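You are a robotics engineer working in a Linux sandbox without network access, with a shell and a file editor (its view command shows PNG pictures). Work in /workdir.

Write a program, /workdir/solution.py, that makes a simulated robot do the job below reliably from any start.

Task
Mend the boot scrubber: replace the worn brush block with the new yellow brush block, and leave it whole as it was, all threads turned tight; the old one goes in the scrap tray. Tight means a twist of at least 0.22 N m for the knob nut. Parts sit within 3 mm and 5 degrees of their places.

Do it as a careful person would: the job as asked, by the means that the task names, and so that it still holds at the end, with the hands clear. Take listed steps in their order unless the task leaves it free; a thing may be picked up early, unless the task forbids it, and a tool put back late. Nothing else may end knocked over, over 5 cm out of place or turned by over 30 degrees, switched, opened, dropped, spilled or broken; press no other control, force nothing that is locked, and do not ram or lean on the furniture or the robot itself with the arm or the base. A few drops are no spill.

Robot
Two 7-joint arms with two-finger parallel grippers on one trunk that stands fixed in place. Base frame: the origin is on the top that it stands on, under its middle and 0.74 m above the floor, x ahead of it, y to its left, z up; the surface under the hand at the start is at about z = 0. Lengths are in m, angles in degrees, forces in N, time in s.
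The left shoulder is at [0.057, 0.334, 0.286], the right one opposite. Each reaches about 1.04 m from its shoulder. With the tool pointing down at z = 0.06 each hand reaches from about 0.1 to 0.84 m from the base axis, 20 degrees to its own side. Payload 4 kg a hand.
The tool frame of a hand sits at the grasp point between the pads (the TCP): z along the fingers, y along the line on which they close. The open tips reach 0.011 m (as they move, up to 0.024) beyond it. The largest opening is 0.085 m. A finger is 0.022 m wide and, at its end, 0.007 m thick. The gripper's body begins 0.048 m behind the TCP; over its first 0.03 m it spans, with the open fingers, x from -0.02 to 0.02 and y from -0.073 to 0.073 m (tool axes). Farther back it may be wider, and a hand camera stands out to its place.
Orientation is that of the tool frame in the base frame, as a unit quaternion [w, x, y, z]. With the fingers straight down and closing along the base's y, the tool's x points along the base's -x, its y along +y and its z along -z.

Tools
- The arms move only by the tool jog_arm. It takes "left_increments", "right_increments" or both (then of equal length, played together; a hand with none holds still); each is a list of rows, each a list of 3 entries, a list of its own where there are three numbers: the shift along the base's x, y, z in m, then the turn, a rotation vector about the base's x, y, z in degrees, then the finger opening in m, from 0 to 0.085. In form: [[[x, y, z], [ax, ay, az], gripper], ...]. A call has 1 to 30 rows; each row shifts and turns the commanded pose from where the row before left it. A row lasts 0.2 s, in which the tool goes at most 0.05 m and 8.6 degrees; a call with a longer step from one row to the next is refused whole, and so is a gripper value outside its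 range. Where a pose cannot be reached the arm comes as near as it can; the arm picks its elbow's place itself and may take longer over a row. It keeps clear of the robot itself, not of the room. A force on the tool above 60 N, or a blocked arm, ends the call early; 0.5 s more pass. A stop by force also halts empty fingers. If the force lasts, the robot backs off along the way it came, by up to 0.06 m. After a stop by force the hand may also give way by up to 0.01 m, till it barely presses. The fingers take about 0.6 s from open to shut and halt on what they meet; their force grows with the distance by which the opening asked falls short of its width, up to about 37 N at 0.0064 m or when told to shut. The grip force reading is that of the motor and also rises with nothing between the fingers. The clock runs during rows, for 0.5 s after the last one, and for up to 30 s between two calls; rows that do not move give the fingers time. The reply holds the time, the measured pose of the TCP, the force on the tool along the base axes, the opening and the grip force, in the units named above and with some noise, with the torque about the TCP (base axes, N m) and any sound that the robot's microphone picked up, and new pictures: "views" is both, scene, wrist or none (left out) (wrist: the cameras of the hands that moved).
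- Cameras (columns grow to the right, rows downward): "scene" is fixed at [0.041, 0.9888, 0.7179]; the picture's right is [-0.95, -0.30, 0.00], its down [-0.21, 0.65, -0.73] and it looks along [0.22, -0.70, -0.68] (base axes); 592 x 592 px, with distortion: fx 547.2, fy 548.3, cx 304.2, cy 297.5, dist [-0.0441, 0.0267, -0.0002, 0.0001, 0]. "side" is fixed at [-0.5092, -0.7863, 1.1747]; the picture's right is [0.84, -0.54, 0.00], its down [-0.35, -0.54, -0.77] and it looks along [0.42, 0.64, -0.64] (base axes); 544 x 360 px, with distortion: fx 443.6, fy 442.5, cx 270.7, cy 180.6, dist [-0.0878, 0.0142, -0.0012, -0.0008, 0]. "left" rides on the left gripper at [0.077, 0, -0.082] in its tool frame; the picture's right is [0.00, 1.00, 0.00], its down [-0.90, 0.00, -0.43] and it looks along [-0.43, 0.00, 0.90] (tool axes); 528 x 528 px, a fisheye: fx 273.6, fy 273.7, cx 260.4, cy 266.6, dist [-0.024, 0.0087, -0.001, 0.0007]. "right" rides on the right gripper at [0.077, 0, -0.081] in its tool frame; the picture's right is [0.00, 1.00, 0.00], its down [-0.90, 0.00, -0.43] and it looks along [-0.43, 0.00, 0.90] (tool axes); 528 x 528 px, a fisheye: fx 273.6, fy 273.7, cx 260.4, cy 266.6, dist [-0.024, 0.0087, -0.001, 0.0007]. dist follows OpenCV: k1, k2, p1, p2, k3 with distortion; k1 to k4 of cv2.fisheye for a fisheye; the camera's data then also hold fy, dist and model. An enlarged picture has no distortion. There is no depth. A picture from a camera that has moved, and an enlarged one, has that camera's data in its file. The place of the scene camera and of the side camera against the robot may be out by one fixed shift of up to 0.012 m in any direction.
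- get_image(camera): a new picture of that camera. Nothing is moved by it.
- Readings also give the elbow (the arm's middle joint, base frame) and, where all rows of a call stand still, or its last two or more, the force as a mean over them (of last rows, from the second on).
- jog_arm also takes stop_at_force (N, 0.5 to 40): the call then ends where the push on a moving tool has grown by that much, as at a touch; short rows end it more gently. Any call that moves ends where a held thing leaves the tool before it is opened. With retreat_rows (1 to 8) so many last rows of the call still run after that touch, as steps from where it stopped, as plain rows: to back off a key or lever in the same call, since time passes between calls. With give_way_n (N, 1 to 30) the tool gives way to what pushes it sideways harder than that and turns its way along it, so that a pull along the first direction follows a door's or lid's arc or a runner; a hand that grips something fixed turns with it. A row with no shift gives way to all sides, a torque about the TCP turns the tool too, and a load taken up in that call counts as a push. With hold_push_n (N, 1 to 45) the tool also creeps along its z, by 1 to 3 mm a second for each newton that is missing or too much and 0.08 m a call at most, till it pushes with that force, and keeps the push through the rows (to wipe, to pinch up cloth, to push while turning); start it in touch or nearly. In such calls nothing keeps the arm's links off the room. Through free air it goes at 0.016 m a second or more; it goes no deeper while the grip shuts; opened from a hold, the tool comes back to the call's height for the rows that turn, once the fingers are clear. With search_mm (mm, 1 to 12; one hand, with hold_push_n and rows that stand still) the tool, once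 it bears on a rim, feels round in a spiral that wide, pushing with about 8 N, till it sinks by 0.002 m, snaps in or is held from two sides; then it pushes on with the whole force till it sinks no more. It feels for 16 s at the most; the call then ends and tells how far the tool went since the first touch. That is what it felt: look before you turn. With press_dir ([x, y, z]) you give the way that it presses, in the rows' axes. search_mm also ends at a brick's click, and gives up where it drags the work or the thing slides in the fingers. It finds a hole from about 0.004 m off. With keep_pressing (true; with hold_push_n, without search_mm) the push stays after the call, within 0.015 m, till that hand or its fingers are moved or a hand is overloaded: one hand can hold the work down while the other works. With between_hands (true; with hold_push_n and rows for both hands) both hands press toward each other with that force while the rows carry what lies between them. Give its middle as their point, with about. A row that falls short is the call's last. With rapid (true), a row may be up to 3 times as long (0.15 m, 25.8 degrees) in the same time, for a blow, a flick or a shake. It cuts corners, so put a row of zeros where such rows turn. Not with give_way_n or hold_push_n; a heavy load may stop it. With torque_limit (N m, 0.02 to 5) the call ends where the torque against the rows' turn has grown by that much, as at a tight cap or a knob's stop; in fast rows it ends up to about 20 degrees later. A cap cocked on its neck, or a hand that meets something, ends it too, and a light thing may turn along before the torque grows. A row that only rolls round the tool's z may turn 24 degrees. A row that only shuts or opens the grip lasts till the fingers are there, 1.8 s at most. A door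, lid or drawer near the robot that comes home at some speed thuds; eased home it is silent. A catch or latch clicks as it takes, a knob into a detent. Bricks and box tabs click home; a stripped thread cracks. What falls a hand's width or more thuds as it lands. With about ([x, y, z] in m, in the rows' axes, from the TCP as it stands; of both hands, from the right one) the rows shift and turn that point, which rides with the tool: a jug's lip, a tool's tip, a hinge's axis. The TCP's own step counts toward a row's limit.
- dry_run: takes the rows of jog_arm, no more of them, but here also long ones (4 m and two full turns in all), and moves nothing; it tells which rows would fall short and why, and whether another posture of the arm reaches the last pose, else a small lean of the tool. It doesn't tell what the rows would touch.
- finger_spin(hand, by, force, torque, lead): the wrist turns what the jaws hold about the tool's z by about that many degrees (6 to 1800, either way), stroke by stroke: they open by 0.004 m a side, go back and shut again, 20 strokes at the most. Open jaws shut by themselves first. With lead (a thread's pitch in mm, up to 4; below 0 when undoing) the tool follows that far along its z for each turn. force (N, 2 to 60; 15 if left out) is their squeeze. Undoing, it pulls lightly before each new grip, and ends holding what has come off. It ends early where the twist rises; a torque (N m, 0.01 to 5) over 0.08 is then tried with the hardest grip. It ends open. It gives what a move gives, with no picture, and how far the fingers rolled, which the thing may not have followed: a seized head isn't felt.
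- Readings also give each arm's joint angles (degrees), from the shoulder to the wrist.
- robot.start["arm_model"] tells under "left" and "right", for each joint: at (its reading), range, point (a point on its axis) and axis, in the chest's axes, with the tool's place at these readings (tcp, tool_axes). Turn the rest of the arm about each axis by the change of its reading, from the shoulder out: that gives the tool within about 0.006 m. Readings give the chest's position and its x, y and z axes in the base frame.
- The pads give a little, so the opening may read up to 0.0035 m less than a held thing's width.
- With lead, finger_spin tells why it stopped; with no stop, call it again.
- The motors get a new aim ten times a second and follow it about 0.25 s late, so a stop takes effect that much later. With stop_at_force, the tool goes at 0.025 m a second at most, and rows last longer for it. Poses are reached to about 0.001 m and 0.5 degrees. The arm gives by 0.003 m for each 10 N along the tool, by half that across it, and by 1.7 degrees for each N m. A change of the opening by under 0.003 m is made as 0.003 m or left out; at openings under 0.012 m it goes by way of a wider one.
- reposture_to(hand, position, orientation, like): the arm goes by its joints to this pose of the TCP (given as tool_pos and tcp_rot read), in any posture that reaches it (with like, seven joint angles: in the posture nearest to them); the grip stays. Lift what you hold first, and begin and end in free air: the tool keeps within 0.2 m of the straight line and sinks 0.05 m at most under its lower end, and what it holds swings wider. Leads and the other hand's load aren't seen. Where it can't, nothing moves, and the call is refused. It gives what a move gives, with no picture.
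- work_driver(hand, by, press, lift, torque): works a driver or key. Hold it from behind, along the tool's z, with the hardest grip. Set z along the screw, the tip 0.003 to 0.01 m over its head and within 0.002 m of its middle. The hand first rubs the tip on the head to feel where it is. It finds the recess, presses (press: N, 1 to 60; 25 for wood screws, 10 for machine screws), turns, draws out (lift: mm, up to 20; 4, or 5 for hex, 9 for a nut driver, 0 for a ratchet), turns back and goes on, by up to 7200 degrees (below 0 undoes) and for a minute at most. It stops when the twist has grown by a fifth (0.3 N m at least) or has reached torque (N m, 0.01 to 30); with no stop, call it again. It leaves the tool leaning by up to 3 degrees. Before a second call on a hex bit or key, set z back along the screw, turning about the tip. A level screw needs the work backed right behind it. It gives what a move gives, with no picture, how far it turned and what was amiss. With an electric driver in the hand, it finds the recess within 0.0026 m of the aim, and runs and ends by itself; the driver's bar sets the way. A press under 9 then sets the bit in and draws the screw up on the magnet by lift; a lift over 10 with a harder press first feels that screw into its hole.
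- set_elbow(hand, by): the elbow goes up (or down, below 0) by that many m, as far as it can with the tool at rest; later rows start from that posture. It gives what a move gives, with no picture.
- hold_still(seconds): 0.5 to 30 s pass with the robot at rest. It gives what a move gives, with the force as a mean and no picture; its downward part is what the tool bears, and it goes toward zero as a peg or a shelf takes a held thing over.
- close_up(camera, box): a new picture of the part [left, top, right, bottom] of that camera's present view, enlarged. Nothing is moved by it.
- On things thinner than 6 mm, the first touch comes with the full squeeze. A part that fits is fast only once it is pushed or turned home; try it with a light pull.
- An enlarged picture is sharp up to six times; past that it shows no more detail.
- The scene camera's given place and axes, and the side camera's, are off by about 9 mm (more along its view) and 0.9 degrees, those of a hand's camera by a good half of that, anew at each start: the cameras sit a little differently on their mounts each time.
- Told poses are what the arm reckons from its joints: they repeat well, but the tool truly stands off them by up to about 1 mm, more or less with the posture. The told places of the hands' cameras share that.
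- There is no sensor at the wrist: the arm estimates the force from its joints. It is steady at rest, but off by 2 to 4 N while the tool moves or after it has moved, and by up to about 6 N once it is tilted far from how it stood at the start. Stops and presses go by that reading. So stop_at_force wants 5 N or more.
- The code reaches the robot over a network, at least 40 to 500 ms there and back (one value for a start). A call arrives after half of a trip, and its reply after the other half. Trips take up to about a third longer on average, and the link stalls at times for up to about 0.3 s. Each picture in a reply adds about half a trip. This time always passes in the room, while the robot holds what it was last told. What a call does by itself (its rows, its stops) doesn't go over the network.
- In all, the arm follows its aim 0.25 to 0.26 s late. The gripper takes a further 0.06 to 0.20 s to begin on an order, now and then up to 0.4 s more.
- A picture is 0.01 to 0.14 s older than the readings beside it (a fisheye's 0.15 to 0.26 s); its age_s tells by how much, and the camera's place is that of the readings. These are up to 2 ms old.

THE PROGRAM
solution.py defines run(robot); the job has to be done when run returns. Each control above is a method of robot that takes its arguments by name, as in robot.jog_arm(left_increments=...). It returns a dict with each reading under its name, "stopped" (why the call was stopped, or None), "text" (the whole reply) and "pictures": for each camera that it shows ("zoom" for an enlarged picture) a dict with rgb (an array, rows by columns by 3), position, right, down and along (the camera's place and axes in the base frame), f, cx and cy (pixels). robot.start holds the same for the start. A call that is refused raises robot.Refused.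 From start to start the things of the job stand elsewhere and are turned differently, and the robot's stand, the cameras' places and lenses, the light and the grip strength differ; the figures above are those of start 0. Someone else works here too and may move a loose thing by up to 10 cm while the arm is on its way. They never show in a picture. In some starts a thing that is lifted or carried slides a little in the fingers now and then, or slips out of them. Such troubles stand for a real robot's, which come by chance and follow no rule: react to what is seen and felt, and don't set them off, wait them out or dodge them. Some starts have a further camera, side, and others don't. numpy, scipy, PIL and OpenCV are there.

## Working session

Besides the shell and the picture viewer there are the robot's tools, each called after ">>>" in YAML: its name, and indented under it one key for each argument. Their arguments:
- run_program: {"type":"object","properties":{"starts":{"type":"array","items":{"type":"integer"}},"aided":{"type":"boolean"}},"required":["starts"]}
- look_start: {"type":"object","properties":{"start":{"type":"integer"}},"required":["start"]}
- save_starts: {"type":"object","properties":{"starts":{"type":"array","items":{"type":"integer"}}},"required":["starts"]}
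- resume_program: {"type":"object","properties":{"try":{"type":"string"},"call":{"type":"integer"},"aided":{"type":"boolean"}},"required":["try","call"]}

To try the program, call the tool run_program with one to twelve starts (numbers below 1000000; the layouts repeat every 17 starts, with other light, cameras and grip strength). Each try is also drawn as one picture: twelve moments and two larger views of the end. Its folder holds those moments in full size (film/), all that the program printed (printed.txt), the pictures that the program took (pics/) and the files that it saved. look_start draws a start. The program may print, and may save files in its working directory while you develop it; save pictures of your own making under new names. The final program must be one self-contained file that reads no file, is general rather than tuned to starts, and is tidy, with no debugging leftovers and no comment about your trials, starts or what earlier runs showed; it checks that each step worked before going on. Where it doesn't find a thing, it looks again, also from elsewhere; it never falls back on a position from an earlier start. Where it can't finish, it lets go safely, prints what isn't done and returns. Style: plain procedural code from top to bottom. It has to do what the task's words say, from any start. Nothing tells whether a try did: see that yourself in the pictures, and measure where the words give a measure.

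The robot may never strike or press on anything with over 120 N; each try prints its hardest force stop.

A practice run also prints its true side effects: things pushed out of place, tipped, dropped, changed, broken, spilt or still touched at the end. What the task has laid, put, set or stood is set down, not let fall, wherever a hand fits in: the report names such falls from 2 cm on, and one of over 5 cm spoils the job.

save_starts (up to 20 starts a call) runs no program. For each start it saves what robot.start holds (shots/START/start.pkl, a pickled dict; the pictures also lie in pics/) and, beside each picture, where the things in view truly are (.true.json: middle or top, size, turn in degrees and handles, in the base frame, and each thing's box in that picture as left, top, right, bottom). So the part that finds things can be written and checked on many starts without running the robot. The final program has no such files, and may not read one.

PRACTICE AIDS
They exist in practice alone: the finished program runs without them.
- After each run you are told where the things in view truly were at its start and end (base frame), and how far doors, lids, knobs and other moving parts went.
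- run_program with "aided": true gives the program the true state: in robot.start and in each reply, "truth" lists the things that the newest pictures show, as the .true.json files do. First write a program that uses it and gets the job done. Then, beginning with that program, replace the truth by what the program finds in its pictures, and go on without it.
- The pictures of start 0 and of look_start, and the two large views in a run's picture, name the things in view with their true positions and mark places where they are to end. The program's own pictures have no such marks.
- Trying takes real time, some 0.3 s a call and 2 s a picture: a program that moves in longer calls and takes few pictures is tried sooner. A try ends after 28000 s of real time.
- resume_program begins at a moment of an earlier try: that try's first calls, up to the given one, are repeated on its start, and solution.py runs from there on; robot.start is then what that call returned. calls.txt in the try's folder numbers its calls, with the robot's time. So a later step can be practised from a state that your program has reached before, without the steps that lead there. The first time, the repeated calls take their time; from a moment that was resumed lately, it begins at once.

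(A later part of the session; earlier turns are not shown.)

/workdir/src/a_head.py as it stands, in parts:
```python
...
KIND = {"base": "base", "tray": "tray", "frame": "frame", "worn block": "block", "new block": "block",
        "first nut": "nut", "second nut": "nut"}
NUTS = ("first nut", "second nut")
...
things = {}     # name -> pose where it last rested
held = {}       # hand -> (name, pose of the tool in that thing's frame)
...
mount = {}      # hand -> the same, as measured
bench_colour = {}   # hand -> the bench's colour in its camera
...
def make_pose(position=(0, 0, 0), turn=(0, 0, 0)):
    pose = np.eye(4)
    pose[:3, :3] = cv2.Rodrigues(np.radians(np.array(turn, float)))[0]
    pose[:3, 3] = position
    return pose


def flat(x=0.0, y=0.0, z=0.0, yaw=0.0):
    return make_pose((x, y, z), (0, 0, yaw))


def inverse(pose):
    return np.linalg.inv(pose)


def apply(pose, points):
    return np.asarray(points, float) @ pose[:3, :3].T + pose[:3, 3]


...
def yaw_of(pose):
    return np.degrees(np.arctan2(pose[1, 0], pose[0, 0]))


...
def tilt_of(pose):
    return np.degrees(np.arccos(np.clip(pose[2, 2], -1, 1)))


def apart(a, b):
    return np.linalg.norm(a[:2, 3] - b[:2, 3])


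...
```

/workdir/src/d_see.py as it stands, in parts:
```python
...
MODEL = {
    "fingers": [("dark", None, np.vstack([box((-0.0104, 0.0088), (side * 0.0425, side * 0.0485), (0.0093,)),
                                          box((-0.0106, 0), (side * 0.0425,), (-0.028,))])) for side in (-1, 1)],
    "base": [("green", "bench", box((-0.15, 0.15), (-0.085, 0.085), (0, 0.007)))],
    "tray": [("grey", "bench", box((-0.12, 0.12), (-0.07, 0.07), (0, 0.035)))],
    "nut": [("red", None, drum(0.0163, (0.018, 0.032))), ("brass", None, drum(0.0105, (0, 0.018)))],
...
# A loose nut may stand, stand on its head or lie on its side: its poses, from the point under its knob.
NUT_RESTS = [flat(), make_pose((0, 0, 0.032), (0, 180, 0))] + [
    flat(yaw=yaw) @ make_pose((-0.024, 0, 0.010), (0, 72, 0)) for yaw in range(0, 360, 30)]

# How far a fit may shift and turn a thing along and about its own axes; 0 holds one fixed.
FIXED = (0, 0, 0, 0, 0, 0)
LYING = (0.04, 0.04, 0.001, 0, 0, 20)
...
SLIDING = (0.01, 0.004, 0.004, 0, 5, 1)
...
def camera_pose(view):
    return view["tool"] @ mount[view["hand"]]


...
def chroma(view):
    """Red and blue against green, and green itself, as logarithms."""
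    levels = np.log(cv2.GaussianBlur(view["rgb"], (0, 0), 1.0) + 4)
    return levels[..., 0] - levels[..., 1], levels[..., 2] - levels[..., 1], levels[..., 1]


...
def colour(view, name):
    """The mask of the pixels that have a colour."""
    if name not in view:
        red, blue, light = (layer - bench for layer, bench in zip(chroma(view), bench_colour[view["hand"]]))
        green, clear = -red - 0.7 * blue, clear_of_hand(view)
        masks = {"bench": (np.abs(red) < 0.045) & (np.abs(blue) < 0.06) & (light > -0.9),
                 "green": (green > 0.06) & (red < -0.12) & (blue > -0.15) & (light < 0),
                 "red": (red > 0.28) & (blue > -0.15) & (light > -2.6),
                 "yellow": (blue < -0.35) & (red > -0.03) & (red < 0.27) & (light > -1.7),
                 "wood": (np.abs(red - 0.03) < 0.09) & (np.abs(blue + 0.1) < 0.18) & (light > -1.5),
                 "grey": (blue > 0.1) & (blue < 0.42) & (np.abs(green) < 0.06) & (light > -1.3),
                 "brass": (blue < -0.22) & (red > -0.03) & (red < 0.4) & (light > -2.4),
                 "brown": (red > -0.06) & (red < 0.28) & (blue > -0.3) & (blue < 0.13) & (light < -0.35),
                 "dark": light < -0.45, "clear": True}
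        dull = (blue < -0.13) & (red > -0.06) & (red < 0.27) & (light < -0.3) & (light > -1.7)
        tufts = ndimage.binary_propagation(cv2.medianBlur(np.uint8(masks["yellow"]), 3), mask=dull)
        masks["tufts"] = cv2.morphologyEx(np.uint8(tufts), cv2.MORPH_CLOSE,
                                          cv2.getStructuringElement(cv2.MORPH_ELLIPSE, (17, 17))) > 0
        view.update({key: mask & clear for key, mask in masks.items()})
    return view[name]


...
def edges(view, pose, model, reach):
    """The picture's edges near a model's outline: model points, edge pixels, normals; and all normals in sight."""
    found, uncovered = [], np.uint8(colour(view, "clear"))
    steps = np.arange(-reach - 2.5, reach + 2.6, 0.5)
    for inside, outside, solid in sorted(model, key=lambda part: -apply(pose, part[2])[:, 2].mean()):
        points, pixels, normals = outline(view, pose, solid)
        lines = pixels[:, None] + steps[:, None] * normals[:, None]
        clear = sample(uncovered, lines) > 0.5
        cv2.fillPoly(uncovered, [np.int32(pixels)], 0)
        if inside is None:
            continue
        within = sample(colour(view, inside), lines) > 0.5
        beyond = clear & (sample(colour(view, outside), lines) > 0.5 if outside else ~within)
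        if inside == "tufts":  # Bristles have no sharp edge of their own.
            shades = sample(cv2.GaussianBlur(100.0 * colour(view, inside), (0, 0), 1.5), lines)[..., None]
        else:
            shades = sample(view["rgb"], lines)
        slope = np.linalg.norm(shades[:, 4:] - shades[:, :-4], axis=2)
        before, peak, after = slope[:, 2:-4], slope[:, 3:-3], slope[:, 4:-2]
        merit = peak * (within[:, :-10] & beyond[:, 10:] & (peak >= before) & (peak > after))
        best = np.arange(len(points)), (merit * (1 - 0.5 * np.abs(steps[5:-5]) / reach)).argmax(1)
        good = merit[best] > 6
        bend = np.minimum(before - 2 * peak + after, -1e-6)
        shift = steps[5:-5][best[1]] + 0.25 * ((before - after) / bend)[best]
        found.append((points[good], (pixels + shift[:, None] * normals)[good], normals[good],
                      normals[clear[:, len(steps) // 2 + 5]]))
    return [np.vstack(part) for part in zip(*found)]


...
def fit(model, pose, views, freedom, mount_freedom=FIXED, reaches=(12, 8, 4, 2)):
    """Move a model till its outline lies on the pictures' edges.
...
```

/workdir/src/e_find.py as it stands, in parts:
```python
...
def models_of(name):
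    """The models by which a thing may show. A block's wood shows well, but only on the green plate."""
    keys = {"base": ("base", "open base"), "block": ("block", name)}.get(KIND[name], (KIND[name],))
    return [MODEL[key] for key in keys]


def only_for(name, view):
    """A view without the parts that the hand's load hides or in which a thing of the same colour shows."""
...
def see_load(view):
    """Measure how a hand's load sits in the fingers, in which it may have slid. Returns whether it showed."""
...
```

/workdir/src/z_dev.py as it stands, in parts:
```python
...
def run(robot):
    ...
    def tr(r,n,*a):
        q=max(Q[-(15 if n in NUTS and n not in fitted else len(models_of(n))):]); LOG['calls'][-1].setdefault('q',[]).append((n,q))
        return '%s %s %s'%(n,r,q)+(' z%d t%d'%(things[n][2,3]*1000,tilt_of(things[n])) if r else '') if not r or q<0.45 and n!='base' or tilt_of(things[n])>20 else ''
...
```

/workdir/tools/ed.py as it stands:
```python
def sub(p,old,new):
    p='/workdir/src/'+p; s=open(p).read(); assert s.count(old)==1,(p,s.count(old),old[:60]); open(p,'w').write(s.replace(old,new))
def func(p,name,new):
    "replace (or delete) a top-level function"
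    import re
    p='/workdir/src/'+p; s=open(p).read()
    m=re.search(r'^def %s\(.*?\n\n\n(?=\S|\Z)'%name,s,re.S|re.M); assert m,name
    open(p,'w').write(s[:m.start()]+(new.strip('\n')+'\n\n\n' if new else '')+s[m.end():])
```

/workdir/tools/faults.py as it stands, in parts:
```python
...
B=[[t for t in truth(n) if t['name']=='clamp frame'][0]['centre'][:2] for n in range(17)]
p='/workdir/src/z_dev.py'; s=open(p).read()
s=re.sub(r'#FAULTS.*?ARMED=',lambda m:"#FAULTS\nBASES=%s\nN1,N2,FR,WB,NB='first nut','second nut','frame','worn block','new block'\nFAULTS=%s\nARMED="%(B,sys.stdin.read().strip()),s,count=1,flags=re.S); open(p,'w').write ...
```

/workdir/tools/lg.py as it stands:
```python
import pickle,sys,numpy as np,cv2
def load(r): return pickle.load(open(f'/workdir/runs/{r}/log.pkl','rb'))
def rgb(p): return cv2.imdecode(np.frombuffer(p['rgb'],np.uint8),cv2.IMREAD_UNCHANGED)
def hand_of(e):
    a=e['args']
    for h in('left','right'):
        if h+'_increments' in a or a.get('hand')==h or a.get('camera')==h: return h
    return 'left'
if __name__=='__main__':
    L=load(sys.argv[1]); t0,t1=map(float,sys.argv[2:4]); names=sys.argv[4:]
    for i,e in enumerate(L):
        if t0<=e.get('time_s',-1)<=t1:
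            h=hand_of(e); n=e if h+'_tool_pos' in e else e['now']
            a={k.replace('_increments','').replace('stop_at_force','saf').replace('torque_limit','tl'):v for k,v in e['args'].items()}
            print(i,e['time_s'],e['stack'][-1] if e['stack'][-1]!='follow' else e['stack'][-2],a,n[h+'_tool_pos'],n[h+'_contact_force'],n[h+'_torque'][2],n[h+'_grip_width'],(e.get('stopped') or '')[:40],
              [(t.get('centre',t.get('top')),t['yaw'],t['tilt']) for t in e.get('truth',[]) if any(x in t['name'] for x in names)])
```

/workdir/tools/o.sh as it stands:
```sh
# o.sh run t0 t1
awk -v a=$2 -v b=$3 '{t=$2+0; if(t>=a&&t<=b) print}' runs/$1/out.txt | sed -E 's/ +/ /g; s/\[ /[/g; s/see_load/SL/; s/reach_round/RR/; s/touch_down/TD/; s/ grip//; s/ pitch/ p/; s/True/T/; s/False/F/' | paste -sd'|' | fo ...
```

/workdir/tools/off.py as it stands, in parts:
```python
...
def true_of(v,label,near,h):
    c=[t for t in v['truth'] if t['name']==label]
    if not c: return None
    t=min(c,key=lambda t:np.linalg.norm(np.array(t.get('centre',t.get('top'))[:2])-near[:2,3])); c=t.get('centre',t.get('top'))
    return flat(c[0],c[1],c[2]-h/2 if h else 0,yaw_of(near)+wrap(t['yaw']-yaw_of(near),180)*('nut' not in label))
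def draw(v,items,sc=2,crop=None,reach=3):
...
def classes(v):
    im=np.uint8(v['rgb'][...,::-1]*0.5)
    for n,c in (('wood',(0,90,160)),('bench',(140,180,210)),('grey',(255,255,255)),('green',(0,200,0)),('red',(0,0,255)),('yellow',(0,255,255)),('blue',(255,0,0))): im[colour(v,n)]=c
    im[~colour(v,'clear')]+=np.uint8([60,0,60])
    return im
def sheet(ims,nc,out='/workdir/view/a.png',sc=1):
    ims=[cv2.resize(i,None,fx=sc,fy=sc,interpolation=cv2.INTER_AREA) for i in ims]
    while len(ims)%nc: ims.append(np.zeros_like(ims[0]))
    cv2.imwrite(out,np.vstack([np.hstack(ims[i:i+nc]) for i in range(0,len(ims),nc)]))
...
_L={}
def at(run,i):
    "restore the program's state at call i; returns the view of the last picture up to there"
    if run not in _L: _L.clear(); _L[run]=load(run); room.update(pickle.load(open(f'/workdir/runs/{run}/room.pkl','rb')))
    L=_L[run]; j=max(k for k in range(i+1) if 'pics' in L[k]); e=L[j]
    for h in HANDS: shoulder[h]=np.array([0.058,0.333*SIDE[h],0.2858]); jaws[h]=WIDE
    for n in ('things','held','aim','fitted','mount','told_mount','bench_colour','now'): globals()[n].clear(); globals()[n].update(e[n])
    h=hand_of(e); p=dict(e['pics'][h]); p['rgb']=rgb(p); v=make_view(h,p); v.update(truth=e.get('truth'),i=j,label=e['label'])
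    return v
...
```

```bash
cd /workdir && bash tools/o.sh 009_start29 0 400; echo; bash tools/o.sh 009_start35 0 330; echo; python3 - <<'E'
exec(open('/workdir/tools/off.py').read())
for run,name,t0,t1 in (('009_start23','first nut',205,420),('009_start33','second nut',335,490),('009_start35','first nut',490,660)):
    L=load(run); P=[(i,e) for i,e in enumerate(L) if 'pics' in e]; print(run)
    for (i,e),(j,f) in zip(P,P[1:]):
        if t0<e['now']['time_s']<t1:
            p=f['things'][name]; c=apply(p,(0,0,.016)); T=min([t for t in e['truth'] if 'nut' in t['name']],key=lambda t:np.linalg.norm(t['centre']-c))
            print(' ',i,round(e['now']['time_s']),e['stack'][-2],(c*1000).round(),round(tilt_of(p)),round(yaw_of(p)),'|',T['centre'],T['tilt'],T['yaw'],[q for n,q in e.get('q',[])])
E
```

```text
layout 12 {('worn block', F): (9, 0), ('second nut', 'tip'): 2, ('frame', 'bias'): (-0.003, 0.0)}|#19 57s search base T|#19 57s track tray F 0.15|#19 57s track tray F 0.22|#19 57s track tray F 0.0|#19 57s track tray F 0.02|#19 57s track tray F 0.0|#19 57s track tray F 0.02|#19 57s search tray F|#39 113s search base T|#39 113s track tray F 0.15|#39 113s track tray F 0.27|#39 113s track tray F 0.02|#39 113s track tray F 0.02|#39 113s track tray F 0.0|#39 113s track tray F 0.01|#39 113s search tray F|At 113 s: the scrubber, the tray and the new block are not all to be seen.|#58 169s search base T|#58 169s track tray F 0.22|#58 169s track tray F 0.22|#58 169s track tray F 0.23|#58 169s track tray F 0.02|#58 169s track tray F 0.23|#58 169s track tray F 0.01|#58 169s search tray F|#78 225s search base T|#78 225s track tray F 0.22|#78 225s track tray F 0.18|#78 225s track tray F 0.24|#78 225s track tray F 0.01|#78 225s track tray F 0.0|#78 225s track tray F 0.01|#78 225s search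 tray F|At 225 s: the scrubber, the tray and the new block are not all to be seen.|#97 284s search base T|#97 284s track tray F 0.17|#97 284s track tray F 0.26|#97 284s track tray F 0.0|#97 284s track tray F 0.02|#97 284s track tray F 0.0|#97 284s track tray F 0.02|#97 284s search tray F|#117 338s search base T|#117 338s track tray F 0.19|#117 338s track tray F 0.21|#117 338s track tray F 0.0|#117 338s track tray F 0.01|#117 338s track tray F 0.0|#117 338s track tray F 0.01|#117 338s search tray F|At 338 s: the scrubber, the tray and the new block are not all to be seen.|#136 395s search base T|#136 395s track tray F 0.16|#136 395s track tray F 0.3|#136 395s track tray F 0.0|#136 395s track tray F 0.01|#136 395s track tray F 0.0|#136 395s track tray F 0.04|#136 395s search tray F|TIPPED 72|TIPPED 0|DROP worn block|BIAS|The scrubber is mended.

layout 1 {('first nut', F): (1, 0.004), ('new block', False): (2, 0), ('second nut', 'bias'): (0.002, 0.002)}|#19 64s search base T|#19 64s track tray F 0.26|#19 64s track tray F 0.18|#19 64s track tray F 0.0|#19 64s track tray F 0.0|#19 64s track tray F 0.0|#19 64s track tray F 0.03|#19 64s search tray F|#39 127s search base T|#39 127s track tray F 0.2|#39 127s track tray F 0.16|#39 127s track tray F 0.0|#39 127s track tray F 0.1|#39 127s track tray F 0.0|#39 127s track tray F 0.0|#39 127s search tray F|At 127 s: the scrubber, the tray and the new block are not all to be seen.|#58 191s search base T|#58 191s track tray F 0.3|#58 191s track tray F 0.26|#58 191s track tray F 0.0|#58 191s track tray F 0.08|#58 191s track tray F 0.0|#58 191s track tray F 0.13|#58 191s search tray F|#78 255s search base T|#78 255s track tray F 0.3|#78 255s track tray F 0.2|#78 255s track tray F 0.0|#78 255s track tray F 0.08|#78 255s track tray F 0.0|#78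 255s track tray F 0.02|#78 255s search tray F|At 255 s: the scrubber, the tray and the new block are not all to be seen.|#97 319s search base T|#97 319s track tray T 0.34 z0 t0|#97 319s search tray T|#97 319s search new block T|DROP first nut|DROP new block|BIAS|Not done: screw on the first nut; tighten the second nut; tighten the first nut; check the second nut

009_start23
  93 235 find [130. 166.  24.] 72 176 | [0.132, 0.165, 0.023] 90 87.0 [0.0, 0.73]
  100 268 find [123. 166.  15.] 0 0 | [0.132, 0.165, 0.023] 90 87.0 [0.57]
  107 302 find [134. 164.  19.] 72 176 | [0.132, 0.165, 0.023] 90 87.0 [0.64]
  114 336 find [124. 166.  14.] 0 0 | [0.132, 0.165, 0.023] 90 87.0 [0.58]
  121 370 find [134. 164.  19.] 72 178 | [0.132, 0.165, 0.023] 90 87.0 [0.66]
  128 403 find [130. 166.  29.] 72 176 | [0.132, 0.165, 0.023] 90 87.0 [0.62]
  130 407 reach_round [128. 166.  25.] 72 174 | [0.132, 0.165, 0.023] 90 87.0 [0.82]
009_start33
  173 368 find [ 320. -106.   52.] 0 0 | [0.301, 0.12, 0.016] 0 -75.0 [0.0]
  175 370 find [ 320. -106.   52.] 0 0 | [0.301, 0.12, 0.016] 0 -75.0 [0.0]
  177 373 find [ 376. -336.   15.] 72 -158 | [0.375, -0.336, 0.016] 90 114.0 [0.0, 0.62]
  182 391 find [ 373. -336.   15.] 72 -154 | [0.375, -0.336, 0.016] 90 114.0 [0.58]
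  184 394 reach_round [ 374. -336.   16.] 0 0 | [0.375, -0.336, 0.016] 90 114.0 [0.38]
  189 412 find [ 373. -336.   15.] 72 -151 | [0.375, -0.336, 0.016] 90 114.0 [0.62]
  193 427 find [ 374. -336.   15.] 72 -156 | [0.375, -0.336, 0.016] 90 114.0 [0.52]
  195 430 reach_round [ 373. -336.   16.] 0 0 | [0.375, -0.336, 0.016] 90 114.0 [0.36]
  200 446 find [ 373. -337.   15.] 72 -153 | [0.375, -0.336, 0.016] 90 114.0 [0.67]
  204 462 find [ 375. -336.   15.] 72 -156 | [0.375, -0.336, 0.016] 90 114.0 [0.51]
  206 464 reach_round [ 373. -336.   16.] 0 0 | [0.375, -0.336, 0.016] 90 114.0 [0.4]
009_start35
  174 523 find [572.  98.  15.] 72 -15 | [0.589, 0.095, 0.016] 90 80.0 [0.0, 0.48]
  180 550 find [588.  94.  16.] 0 0 | [0.589, 0.095, 0.016] 90 80.0 [0.4]
  186 578 find [588.  95.  15.] 72 169 | [0.589, 0.095, 0.016] 90 80.0 [0.56]
  192 602 find [589.  95.  15.] 72 169 | [0.589, 0.095, 0.016] 90 80.0 [0.68]
  194 606 reach_round [587.  95.  15.] 72 168 | [0.589, 0.095, 0.016] 90 80.0 [0.53]
  201 625 set_aside [558. 148.  16.] 0 0 | [0.559, 0.156, 0.042] 30 -84.0 []
  207 636 find [562. 183.  15.] 72 87 | [0.563, 0.183, 0.016] 90 -3.0 [0.15, 0.65]
  209 644 find [562. 183.  15.] 72 87 | [0.563, 0.183, 0.016] 90 -3.0 [0.68, 0.82]
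  211 646 reach_round [562. 183.  15.] 72 87 | [0.563, 0.183, 0.016] 90 -3.0 [0.77]
  214 651 regrip [562. 183.  15.] 72 87 | [0.563, 0.183, 0.016] 90 -3.0 [0.84]
```

```bash
cd /workdir && cat > /tmp/t3.py <<'E'
exec(open('/workdir/tools/off.py').read())
ims=[]
for run in ('009_start29','009_start35'):
    L=load(run); idx=[i for i,e in enumerate(L) if 'pics' in e][:8]
    last=[e for e in L if 'pics' in e][-1]
    V=[at(run,i) for i in idx]; bench_colour.update(last['bench_colour']); mount.update(last['mount'])
    T=last['things']['tray']; V.sort(key=lambda v:apart(camera_pose(v),T))
    for v in V[:2]:
        p,q=fit(MODEL['tray'],T,[v],LYING); print(run,v['i'],q,p[:2,3]); ims.append(draw(v,[(MODEL['tray'],p)],crop=(420,360)))
        w=dict(v); w['rgb']=classes(v)[...,::-1] if 0 else v['rgb']*0.4
        for n,c in(('bench',(210,180,140)),('grey',(255,255,255))): w['rgb'][colour(v,n)]=c
        ims.append(draw(w,[(MODEL['tray'],p)],crop=(420,360),reach=0))
    print([round(fit(MODEL['tray'],T,[v],LYING)[1],2) for v in V])
sheet(ims,4)
E
python3 /tmp/t3.py
```

```text
009_start29 8 0.1302017158310026 [0.74 0.09]
009_start29 17 0.254424645734051 [0.74 0.09]
[np.float64(0.13), np.float64(0.25), np.float64(0.32), np.float64(0.3), np.float64(0.67), np.float64(0.0), np.float64(0.37), np.float64(0.0)]
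009_start35 8 0.19310507405369173 [0.75 0.09]
009_start35 17 0.21161964427448426 [0.75 0.09]
[np.float64(0.19), np.float64(0.21), np.float64(0.22), np.float64(0.18), np.float64(0.52), np.float64(0.64), np.float64(0.25), np.float64(0.65)]
```

View /workdir/view/a.png

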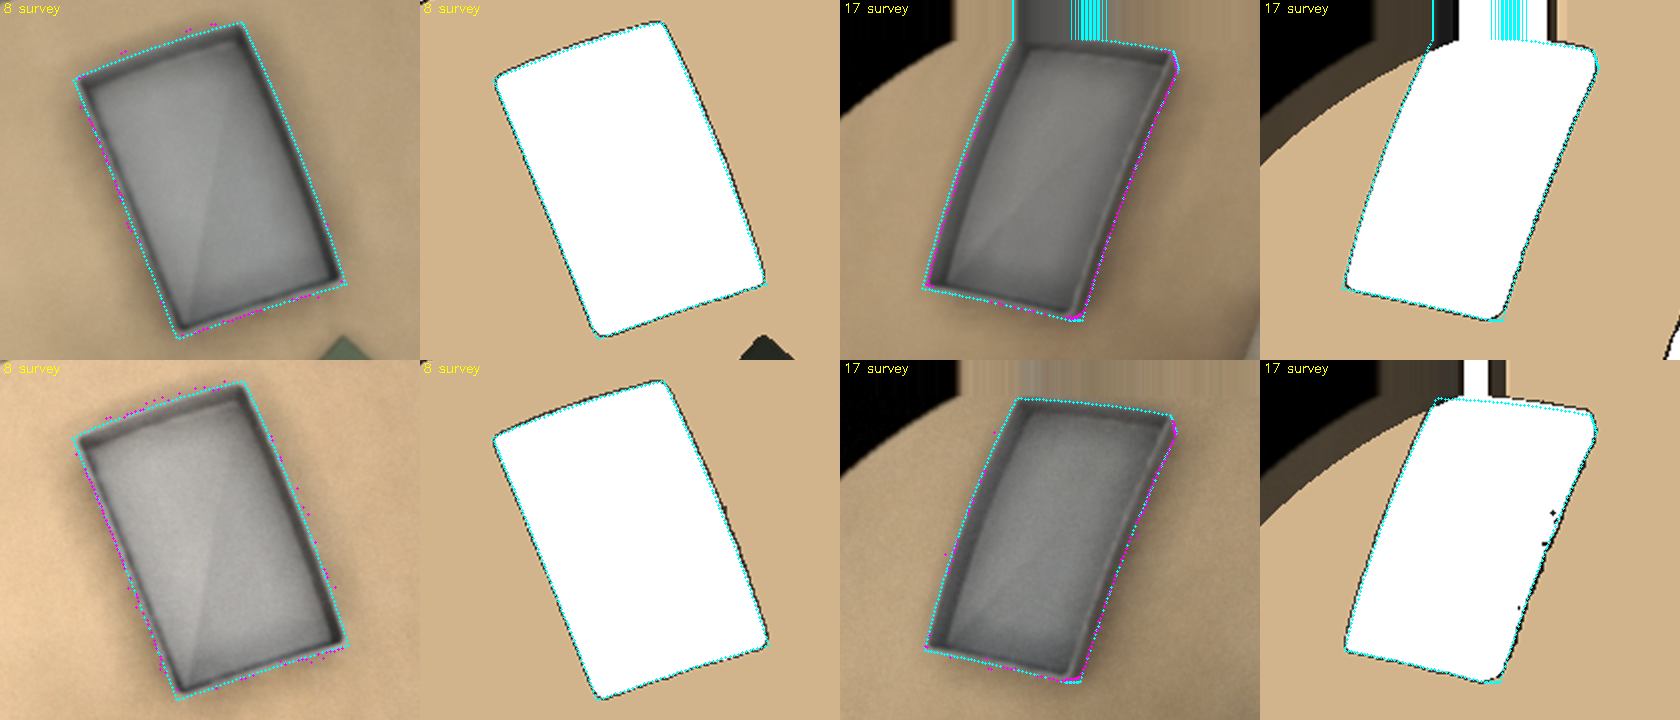

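```bash
cd /workdir && cat > /tmp/e3.py <<'E'
import sys; sys.path.insert(0,'/workdir/tools')
from ed import *
sub('d_see.py','"tray": [("grey", "bench",','"tray": [("tin", "bench",')
sub('d_see.py','''        dull = (blue''','''        masks["tin"] = cv2.medianBlur(np.uint8(masks["grey"]), 5) > 0
        dull = (blue''')
sub('d_see.py','''        if inside == "tufts":  # Bristles have no sharp edge of their own.''','''        if inside in ("tufts", "tin"):  # Bristles and a thin rim have no single sharp edge.''')
sub('d_see.py','''NUT_RESTS = [flat(), make_pose((0, 0, 0.032), (0, 180, 0))] + [
    flat(yaw=yaw) @ make_pose((-0.024, 0, 0.010), (0, 72, 0)) for yaw in range(0, 360, 30)]
''','''NUT_RESTS = [flat(), make_pose((0, 0, 0.032), (0, 180, 0))] + [
    flat(yaw=yaw) @ make_pose((-0.024, 0, z), (0, tilt, 0))
    for z, tilt in ((0.010, 72), (0.0163, 90)) for yaw in range(0, 360, 45)]
''')
sub('z_dev.py','(15 if n in NUTS','(19 if n in NUTS')
E
python3 /tmp/e3.py; cat > tools/qs.py <<'E'
# distribution of the fit shares in logged runs
import sys,glob,collections; sys.path.insert(0,'/workdir/tools')
from lg import *
D=collections.defaultdict(list)
for r in sorted(glob.glob('/workdir/runs/%s*'%sys.argv[1])):
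    r=r.split('/')[-1]
    for i,e in enumerate(load(r)):
        for n,q in e.get('q',[]):
            if e['stack'][-2]!='survey': D[(n.replace('first ','').replace('second ',''),'on' if n in e['fitted'] else '',e['stack'][-2])].append((q,r[-2:]+':%d'%i))
for k,v in sorted(D.items()):
    v.sort(); print(*k,len(v),'med',v[len(v)//2][0],'p10',v[len(v)//10][0],' '.join('%s@%s'%x for x in [x for x in v if x[0]>0.08][:5]))
E
python3 tools/qs.py 009; cat > /tmp/t4.py <<'E'
exec(open('/workdir/tools/off.py').read())
for r in sorted(glob.glob('/workdir/runs/00[89]*')):
    run=r.split('/')[-1]
    if run[:3]=='008' and run[-2:] not in('34','36','37','41'): continue
    at(run,20); L=_L[run]; idx=[i for i,e in enumerate(L) if 'pics' in e][:8]
    last=[e for e in L if 'pics' in e][-1]
    V=[at(run,i) for i in idx]; bench_colour.update(last['bench_colour']); mount.update(last['mount']); things.update([e for e in L if 'pics' in e and 'frame' in e['things']][0]['things']); o=[]
    for n in('tray','base','new block'):
        T=things[n]; V.sort(key=lambda v:apart(camera_pose(v),T)); o+=[n,[round(float(max(fit(m,T,[only_for(n,v)],LYING)[1] for m in models_of(n))),2) for v in V[:2]]]
    print(run,*o)
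E
python3 /tmp/t4.py
```

```text
base  find 173 med 0.78 p10 0.62 0.4@45:433 0.45@45:23 0.47@45:447 0.47@47:262 0.51@49:446
base  steer 167 med 0.65 p10 0.48 0.24@42:273 0.32@29:413 0.33@42:271 0.33@49:303 0.34@48:253
frame  find 30 med 0.71 p10 0.62 0.12@26:197 0.61@26:203 0.62@26:197 0.65@35:365 0.66@29:441
frame  reach_round 15 med 0.8 p10 0.76 0.76@26:205 0.77@26:269 0.77@35:367 0.77@39:233 0.78@29:428
frame on find 21 med 0.65 p10 0.61 0.55@26:182 0.56@45:217 0.61@35:284 0.63@29:345 0.63@38:203
frame on reach_round 11 med 0.72 p10 0.65 0.61@35:286 0.65@29:347 0.68@26:184 0.68@45:219 0.71@47:195
new block  find 23 med 0.62 p10 0.02 0.42@47:247 0.47@26:240 0.47@48:235 0.47@49:289 0.52@35:337
new block  reach_round 16 med 0.53 p10 0.29 0.29@42:224 0.37@42:259 0.39@42:236 0.44@29:403 0.47@35:324
new block on find 10 med 0.66 p10 0.52 0.46@42:280 0.52@29:424 0.6@49:312 0.62@48:264 0.64@23:314
nut  find 106 med 0.79 p10 0.45 0.15@35:207 0.24@26:314 0.39@38:171 0.4@35:180 0.44@39:124
nut  reach_round 43 med 0.74 p10 0.4 0.28@39:117 0.36@33:195 0.38@33:184 0.39@26:332 0.4@33:206
nut on find 91 med 0.84 p10 0.78 0.41@35:518 0.69@49:23 0.76@23:400 0.77@23:146 0.77@45:138
nut on reach_round 70 med 0.77 p10 0.71 0.66@42:546 0.67@42:23 0.7@26:105 0.7@33:23 0.7@47:580
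nut on regrip 562 med 0.8 p10 0.73 0.52@48:125 0.53@48:110 0.53@48:140 0.54@48:120 0.55@48:130
tray  find 10 med 0.71 p10 0.62 0.47@49:279 0.62@48:214 0.63@26:229 0.66@35:311 0.67@29:392
worn block  find 15 med 0.88 p10 0.6 0.6@29:378 0.78@38:237 0.82@35:317 0.85@23:273 0.85@45:254
worn block  reach_round 3 med 0.7 p10 0.64 0.64@29:385 0.7@38:239 0.89@23:275
worn block on find 11 med 0.82 p10 0.74 0.72@47:213 0.74@49:269 0.78@45:238 0.79@29:363 0.79@42:199
worn block on reach_round 11 med 0.76 p10 0.68 0.67@35:304 0.68@23:260 0.69@29:365 0.74@49:271 0.75@48:206
008_start34 tray [0.64, 0.91] base [0.82, 0.77] new block [0.5, 0.7]
008_start36 tray [0.64, 0.9] base [0.76, 0.8] new block [0.35, 0.88]
008_start37 tray [0.77, 0.81] base [0.84, 0.75] new block [0.45, 0.56]
008_start41 tray [0.9, 0.49] base [0.59, 0.8] new block [0.54, 0.64]
009_start23 tray [0.86, 0.86] base [0.76, 0.8] new block [0.53, 0.84]
009_start26 tray [0.82, 0.74] base [0.72, 0.64] new block [0.6, 0.49]
009_start29 tray [0.93, 0.78] base [0.71, 0.58] new block [0.52, 0.89]
009_start33 tray [0.82, 0.76] base [0.78, 0.7] new block [0.91, 0.47]
009_start35 tray [0.95, 0.53] base [0.77, 0.69] new block [0.9, 0.5]
009_start38 tray [0.88, 0.51] base [0.74, 0.69] new block [0.88, 0.61]
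009_start39 tray [0.93, 0.76] base [0.83, 0.8] new block [0.51, 0.83]
009_start42 tray [0.81, 0.83] base [0.72, 0.78] new block [0.67, 0.67]
009_start45 tray [0.95, 0.83] base [0.8, 0.64] new block [0.92, 0.64]
009_start47 tray [0.93, 0.83] base [0.8, 0.8] new block [0.63, 0.76]
009_start48 tray [0.87, 0.61] base [0.7, 0.78] new block [0.78, 0.55]
009_start49 tray [0.81, 0.77] base [0.8, 0.56] new block [0.75, 0.57]
```

```bash
cd /workdir && bash tools/o.sh 009_start35 1200 1470; python3 tools/lg.py 009_start35 1335 1364 nut | cut -c1-230; echo; python3 tools/lg.py 009_start38 565 590 worn | cut -c1-200
```

```text
#467 1230s comes_off F|#473 1244s track first nut T 0.48 z10 t72|#475 1247s track first nut T 0.79 z10 t72|#477 1253s RR first nut left [0.52, 78.19, -41.98]|#482 1267s SL T q0.81 [-8. -0.2 35.2] p 0.0|#485 1274s TD 3.0|At 1280 s: the first nut needs another.|#499 1318s RR first nut right [0.54, -30.15, 0.04]|#505 1328s SL T q0.0 [1. 0.1 31.5] p 1.2|#507 1337s SL T q0.6 [0.5 0.1 31.3] p 0.7|#509 1340s SL T q0.6 [0.4 0.1 31.5] p 0.9|#511 1344s SL T q0.0 [-4.1 0.7 31.2] p 28.7|#514 1359s TD -4.8|#514 1359s sinks_in T -4.8|#518 1364s track first nut F 0.0|#518 1364s track first nut T 0.41 z0 t0|#518 1364s search first nut T|At 1364 s: the first nut does not sit in its place.|#526 1397s track first nut T 0.46 z12 t72|At 1397 s: the first nut has moved.|#534 1424s track first nut T 0.62 z8 t72|At 1424 s: the first nut is not where it was.|#540 1450s track first nut T 0.61 z3 t72|At 1450 s: the first nut is not where it was.|At 1464 s: no hand can take the first nut.|At 1464 s: no hand can take the first nut.|At 1464 s: no hand can take the first nut.
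506 1337.2 steer {'right': 2} [0.478, 0.0362, 0.0959] [2.8, 1.7, -0.5] -0.25 0.032  [([0.477, 0.036, 0.081], -121.0, 1), ([0.241, 0.093, 0.046], -163.0, 0)]
508 1339.7 steer {'right': 3} [0.4776, 0.0361, 0.0873] [2.0, -0.1, -0.6] -0.24 0.032  [([0.477, 0.036, 0.072], -121.0, 2), ([0.241, 0.093, 0.046], -163.0, 0)]
510 1343.7 steer {'right': 2} [0.4783, 0.0368, 0.0811] [0.9, -0.4, -0.2] -0.17 0.032  [([0.478, 0.037, 0.066], -121.0, 2), ([0.241, 0.093, 0.046], -163.0, 0)]
512 1353.7 steer {'right': 10} [0.4748, 0.0333, 0.0761] [1.9, 0.9, -2.4] -0.05 0.032  [([0.479, 0.038, 0.063], -119.0, 32), ([0.241, 0.093, 0.046], -163.0, 0)]
513 1356.6 feel {'right': 10, 'saf': 9} [0.4779, 0.0384, 0.0638] [2.0, 0.8, -0.5] 0.01 0.032 stopped in row 9 (right hand): the force [([0.482, 0.044, 0.051], -118.0, 32), ([0.241, 0.093, 0.046], -163.0, 0)]
514 1358.6 feel {'right': 5, 'saf': 9} [0.4787, 0.0387, 0.0625] [1.4, 0.3, 0.2] 0.03 0.032 stopped in row 5 (right hand): the force [([0.483, 0.044, 0.049], -118.0, 33), ([0.241, 0.093, 0.046], -163.0, 0)]
515 1360.0 set_jaws {'right': 1} [0.4775, 0.0385, 0.0624] [2.4, -0.2, -1.1] 0.12 0.0454  [([0.518, 0.127, 0.02], 85.0, 164), ([0.241, 0.093, 0.046], -163.0, 0)]
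516 1362.7 release {'right': 5} [0.4776, 0.0381, 0.117] [1.3, 0.0, -1.9] -0.12 0.0454  [([0.518, 0.127, 0.02], 85.0, 164), ([0.241, 0.093, 0.046], -163.0, 0)]

238 566.8 reach_round {'right': 5} [0.281, -0.0693, 0.0501] [2.3, -0.4, 0.0] 0.14 0.062  [([0.3, -0.06, 0.033], -149.0, 3)]
240 568.3 reach_round {'right': 1} [0.2783, -0.0689, 0.049] [2.0, -1.0, -0.4] 0.11 0.062  [([0.3, -0.06, 0.033], -149.0, 3)]
241 570.5 feel {'right': 12, 'saf': 9} [0.2787, -0.069, 0.0268] [0.6, -1.0, 1.9] 0.06 0.062 stopped in row 8 (right hand): the force [([0.3, -0.06, 0.033], -149.0, 3)]
242 571.8 feel {'right': 7, 'saf': 9} [0.2784, -0.0685, 0.0268] [0.9, -0.2, 2.4] 0.1 0.062 stopped in row 3 (right hand): the force [([0.3, -0.06, 0.033], -149.0, 3)]
243 573.8 let_go {'right': 6} [0.2784, -0.0681, 0.0896] [-0.3, -1.4, -1.7] -0.03 0.062  [([0.3, -0.06, 0.033], -149.0, 3)]
244 575.0 go {'right': 1} [0.2784, -0.0684, 0.1051] [1.0, -0.2, -2.9] 0.04 0.062  [([0.3, -0.06, 0.033], -149.0, 3)]
245 581.9 go {'right': 30} [0.4485, -0.5263, 0.3701] [0.7, -0.6, -0.6] -0.06 0.062  [([0.3, -0.06, 0.033], -149.0, 3)]
246 585.6 go {'right': 14} [0.1996, -0.7154, 0.3696] [1.8, -0.1, -0.6] -0.09 0.062  [([0.3, -0.06, 0.033], -149.0, 3)]
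247 586.5 unfold {'hand': 'right', 'position': [0.20022825876352418, -0.7153739745222224, 0.37], 'orientation': [5.015859645267624e-17, 0.8191520442889919, -0.573576436351046, -3.5121427342182706e-17]
```

```bash
cd /workdir && cat > /tmp/t5.py <<'E'
exec(open('/workdir/tools/off.py').read())
ims=[]
for run,i in (('009_start35',511),('009_start35',505),('009_start45',None)):
    if i is None:
        L=load(run); i=max(k for k,e in enumerate(L) if 'pics' in e and e['now']['time_s']<576 and e['stack'][-2]=='steer')
    v=at(run,i); h=v['hand']; name,grip=held[h]; w=only_for(name,v); M=MODEL[KIND[name]]
    p,q=fit(M,v['tool']@inverse(grip),[w],SLIDING); print(run,i,q,tilt_of(p)); ims.append(draw(w,[(M,p)],sc=3 if 'nut' in name else 1,crop=(420,420)))
    see_load(v); p=v['tool']@inverse(held[h][1]); print(fit(M,p,[w],SLIDING)[1],tilt_of(p)); ims.append(draw(w,[(M,p)],sc=3 if 'nut' in name else 1,crop=(420,420)))
sheet([ims[k] for k in(0,2,4,1,3,5)],3)
E
python3 /tmp/t5.py; bash tools/o.sh 009_start45 520 690;  grep -h see_load runs/009*/out.txt | awk '{print $5}' | sort | uniq -c | paste -sd' ' | sed -E 's/ +/ /g'
```

```text
009_start35 511 0.4863519408241576 0.36207057315697255
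0.6320700384830436 28.690914620569682
009_start35 505 0.5421612014626598 1.5944969847701993
0.5422020641732069 1.1840255264837278
009_start45 272 0.4144933877322177 0.8435322083477125
0.4144933877322177 0.3057758514195809
#250 524s TD -0.4|#262 550s RR new block left [0.5, -19.98, -21.95]|#268 561s SL F q0.0 [-42. 0.1 28. ] p 0.0|#270 569s SL F q0.18 [-42. 0.1 28. ] p 0.1|#272 575s SL F q0.16 [-42. 0.1 28. ] p 0.3|At 575 s: the new block does not show clearly in the fingers.|#278 595s TD 0.0|#293 631s RR new block right [0.31, 53.51, 0.01]|#299 641s SL F q0.0 [-0.1 -0.7 24.9] p 0.7|#301 650s SL T q0.9 [-0.1 0.2 24.5] p 0.8|#303 651s SL T q0.93 [-0.1 0. 24.4] p 1.0|#305 653s SL T q0.93 [-0.1 0. 24.7] p 0.8|#308 658s TD 0.3|#308 658s sinks_in T 0.3|#318 671s RR frame right [0.47, -19.47, -0.03]|#324 682s SL T q0.86 [-0.1 0.3 51.8] p 0.7|#326 684s SL T q0.85 [-0.2 0.2 51.5] p 0.5|#328 686s SL T q0.84 [-0.2 0.2 51.5] p 0.6|#330 687s SL T q0.79 [-0.1 0.1 51.6] p 0.4
 20 q0.0 2 q0.02 1 q0.16 1 q0.18 1 q0.58 2 q0.59 5 q0.6 9 q0.61 7 q0.62 8 q0.63 4 q0.64 4 q0.65 1 q0.66 4 q0.67 11 q0.68 4 q0.69 6 q0.7 4 q0.71 1 q0.72 6 q0.73 8 q0.74 3 q0.75 3 q0.76 4 q0.77 2 q0.78 5 q0.79 5 q0.8 6 q0.81 3 q0.83 7 q0.84 14 q0.85 14 q0.86 10 q0.87 3 q0.88 3 q0.9 3 q0.91 1 q0.92 17 q0.93 2 q0.94 1 q0.95
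```

View /workdir/view/a.png

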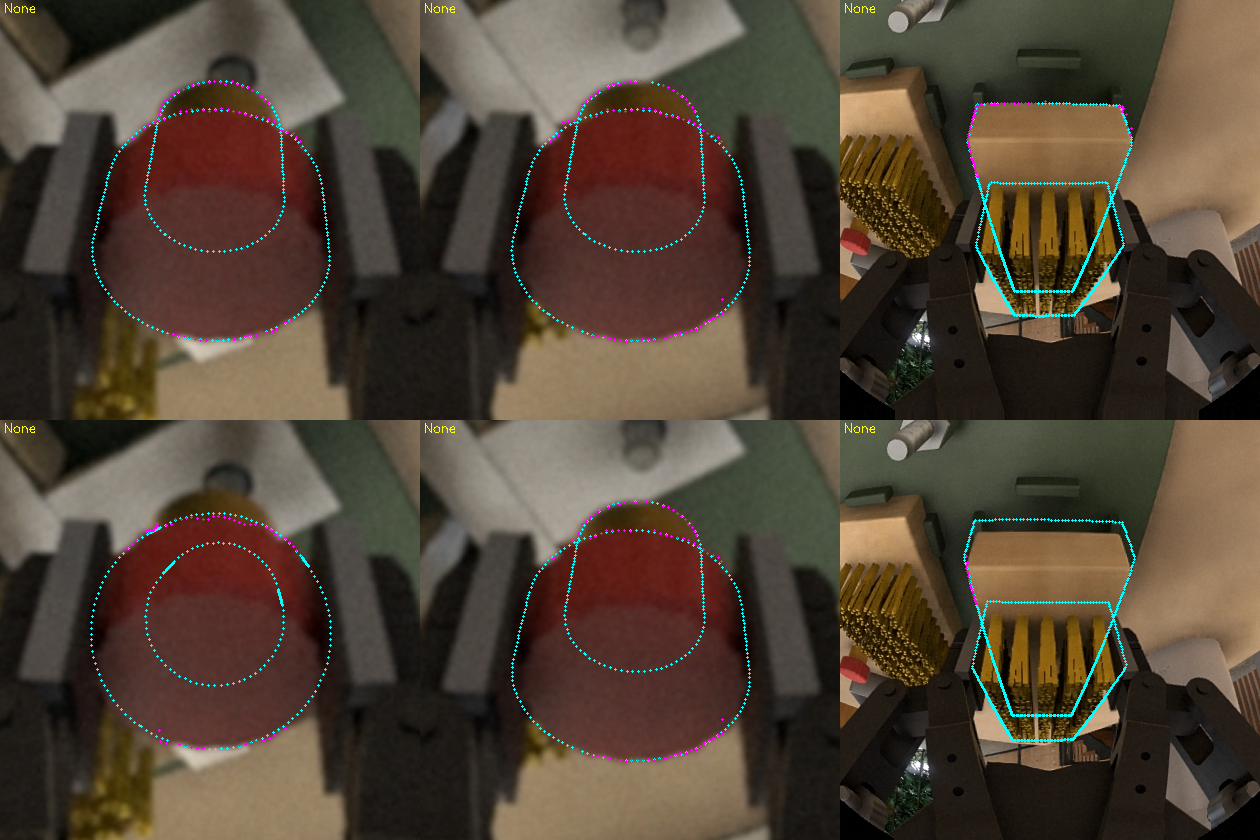

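```bash
cd /workdir && cat > /tmp/t6.py <<'E'
exec(open('/workdir/tools/off.py').read())
ims=[];ims2=[]
for run,i,name in (('009_start42',273,'base'),('009_start42',224,'new block'),('009_start42',259,'new block'),('009_start29',413,'base'),('009_start49',303,'base')):
    v=at(run,i); w=only_for(name,v)
    p,q,M=max(((*fit(M,things[name],[w],LYING),M) for M in models_of(name)),key=lambda x:x[1]); print(run,i,q); ims.append(draw(w,[(M,p)],sc=1))
    u=dict(w); u['rgb']=w['rgb']*0.4
    for n,c in(('bench',(210,180,140)),('green',(0,200,0)),('tufts',(255,255,0))): u['rgb'][colour(w,n)]=c
    u['rgb'][~colour(w,'clear')]+=(50,0,50)
    ims2.append(draw(u,[],sc=1))
sheet(ims+ims2,5,sc=0.72)
E
python3 /tmp/t6.py
```

```text
009_start42 273 0.23637186135978577
009_start42 224 0.2894310058029995
009_start42 259 0.37171413970788225
009_start29 413 0.32289086041634885
009_start49 303 0.32670576249950345
```

View /workdir/view/a.png

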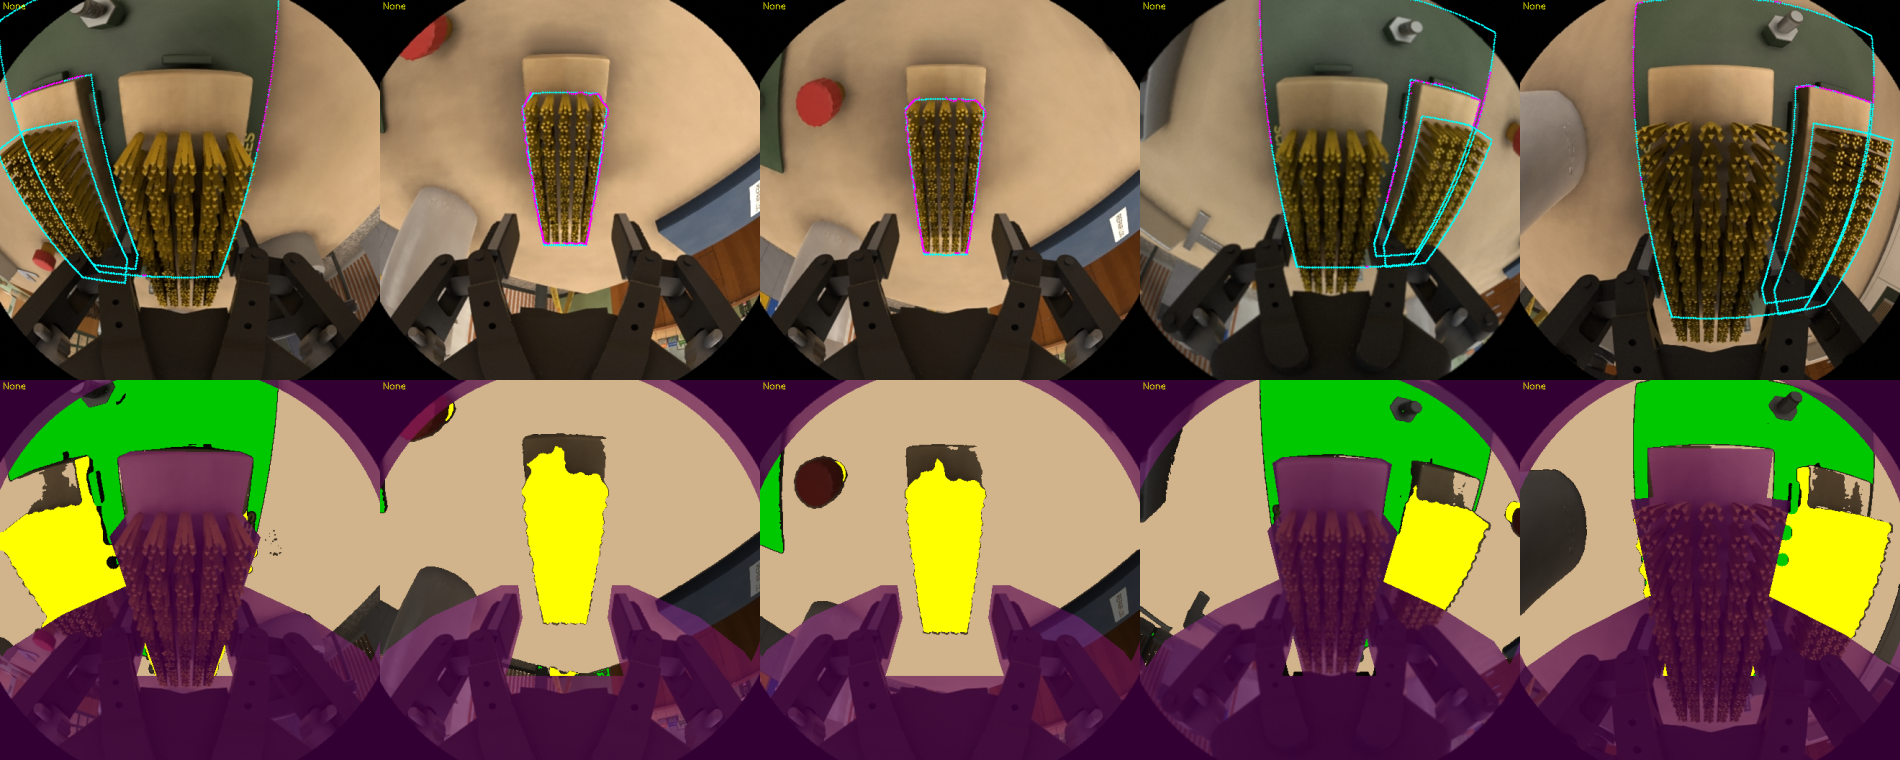

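```bash
cd /workdir && cat > /tmp/t7.py <<'E'
exec(open('/workdir/tools/off.py').read())
R=[];N=[];B=[]
_edges=edges
for r in sorted(glob.glob('/workdir/runs/00[89]*')):
    run=r.split('/')[-1]; at(run,20); L=_L[run]
    for i,e in enumerate(L):
        if 'pics' not in e: continue
        if e['stack'][-2] in('find','reach_round') and e['label'].endswith('new block') and not e['held'] and 'new block' not in e['fitted']:
            v=at(run,i); T=true_of(v,'yellow brush block',things['new block'],0.044)
            if T is None or T[2,3]>0.003: continue
            w=only_for('new block',v); colour(w,'clear'); red,blue,light=(a-b for a,b in zip(chroma(w),bench_colour[w['hand']])); row=[]
            for b,it in((-0.13,0),(-0.2,0),(-0.26,0),(-0.13,4),(-0.35,1)):
                dull=(blue<b)&(red>-0.06)&(red<0.27)&(light<-0.3)&(light>-1.7)
                t=ndimage.binary_dilation(cv2.medianBlur(np.uint8(w['yellow']),3),mask=dull,iterations=it)
                w['tufts']=(cv2.morphologyEx(np.uint8(t),cv2.MORPH_CLOSE,cv2.getStructuringElement(cv2.MORPH_ELLIPSE,(17,17)))>0)&w['clear']
                p,q=fit(MODEL['new block'],T,[w],LYING); row+=[q,apart(p,T)*1000]
            R.append(row)
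        if e['stack'][-2]=='steer' and 'block' in e['label']:
            v=at(run,i); nxt=next(f for f in L[i+1:] if 'pics' in f); g=(nxt['held'] or e['held'])[v['hand']][1]
            colour(v,'clear'); red,blue,light=(a-b for a,b in zip(chroma(v),bench_colour[v['hand']])); row=[]
            for m in (v['green'],(red<-0.1)&v['clear'],(red<-0.075)&v['clear']):
                v['green']=m; row.append(fit(MODEL['block'],v['tool']@inverse(g),[v],SLIDING)[1])
            B.append(row+[int(run[2])*100+int(run[-2:]),i])
R=np.array(R); print(len(R)); print(np.percentile(R,[0,5,20,50,90,100],axis=0))
B=np.array(B); print(len(B)); print(B[np.argsort(B[:,0])][:24]); print(np.median(B,0))
E
python3 /tmp/t7.py
```

```text
65
[[0.28 0.19 0.36 0.19 0.38 0.09 0.3  0.17 0.35 0.11]
 [0.4  0.47 0.45 0.34 0.42 0.26 0.45 0.35 0.41 0.31]
 [0.47 0.71 0.52 0.61 0.46 0.63 0.5  0.66 0.48 0.62]
 [0.59 1.26 0.64 1.05 0.61 1.11 0.6  1.27 0.59 1.19]
 [0.71 2.28 0.83 1.76 0.81 1.83 0.71 2.25 0.75 2.12]
 [0.86 5.97 0.94 5.74 0.86 5.56 0.87 5.93 0.88 5.43]]
93
[[  0.     0.     0.   947.   263.  ]
 [  0.08   0.08   0.08 942.   267.  ]
 [  0.15   0.19   0.19 945.   268.  ]
 [  0.18   0.19   0.2  847.   237.  ]
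 [  0.3    0.43   0.43 834.   250.  ]
 [  0.34   0.33   0.36 849.   315.  ]
 [  0.35   0.37   0.37 949.   299.  ]
 [  0.39   0.43   0.46 842.   270.  ]
 [  0.4    0.36   0.38 838.   233.  ]
 [  0.41   0.69   0.7  945.   272.  ]
 [  0.42   0.47   0.47 947.   265.  ]
 [  0.43   0.48   0.48 948.   253.  ]
 [  0.45   0.46   0.46 835.   237.  ]
 [  0.46   0.46   0.46 836.   237.  ]
 [  0.46   0.47   0.45 926.   250.  ]
 [  0.47   0.49   0.49 839.   222.  ]
 [  0.48   0.48   0.48 923.   301.  ]
 [  0.48   0.48   0.48 945.   299.  ]
 [  0.48   0.48   0.54 841.   256.  ]
 [  0.48   0.48   0.47 848.   241.  ]
 [  0.48   0.48   0.48 848.   273.  ]
 [  0.48   0.48   0.48 948.   251.  ]
 [  0.49   0.49   0.49 935.   347.  ]
 [  0.49   0.5    0.53 848.   243.  ]]
[  0.9    0.91   0.91 923.   267.  ]
```

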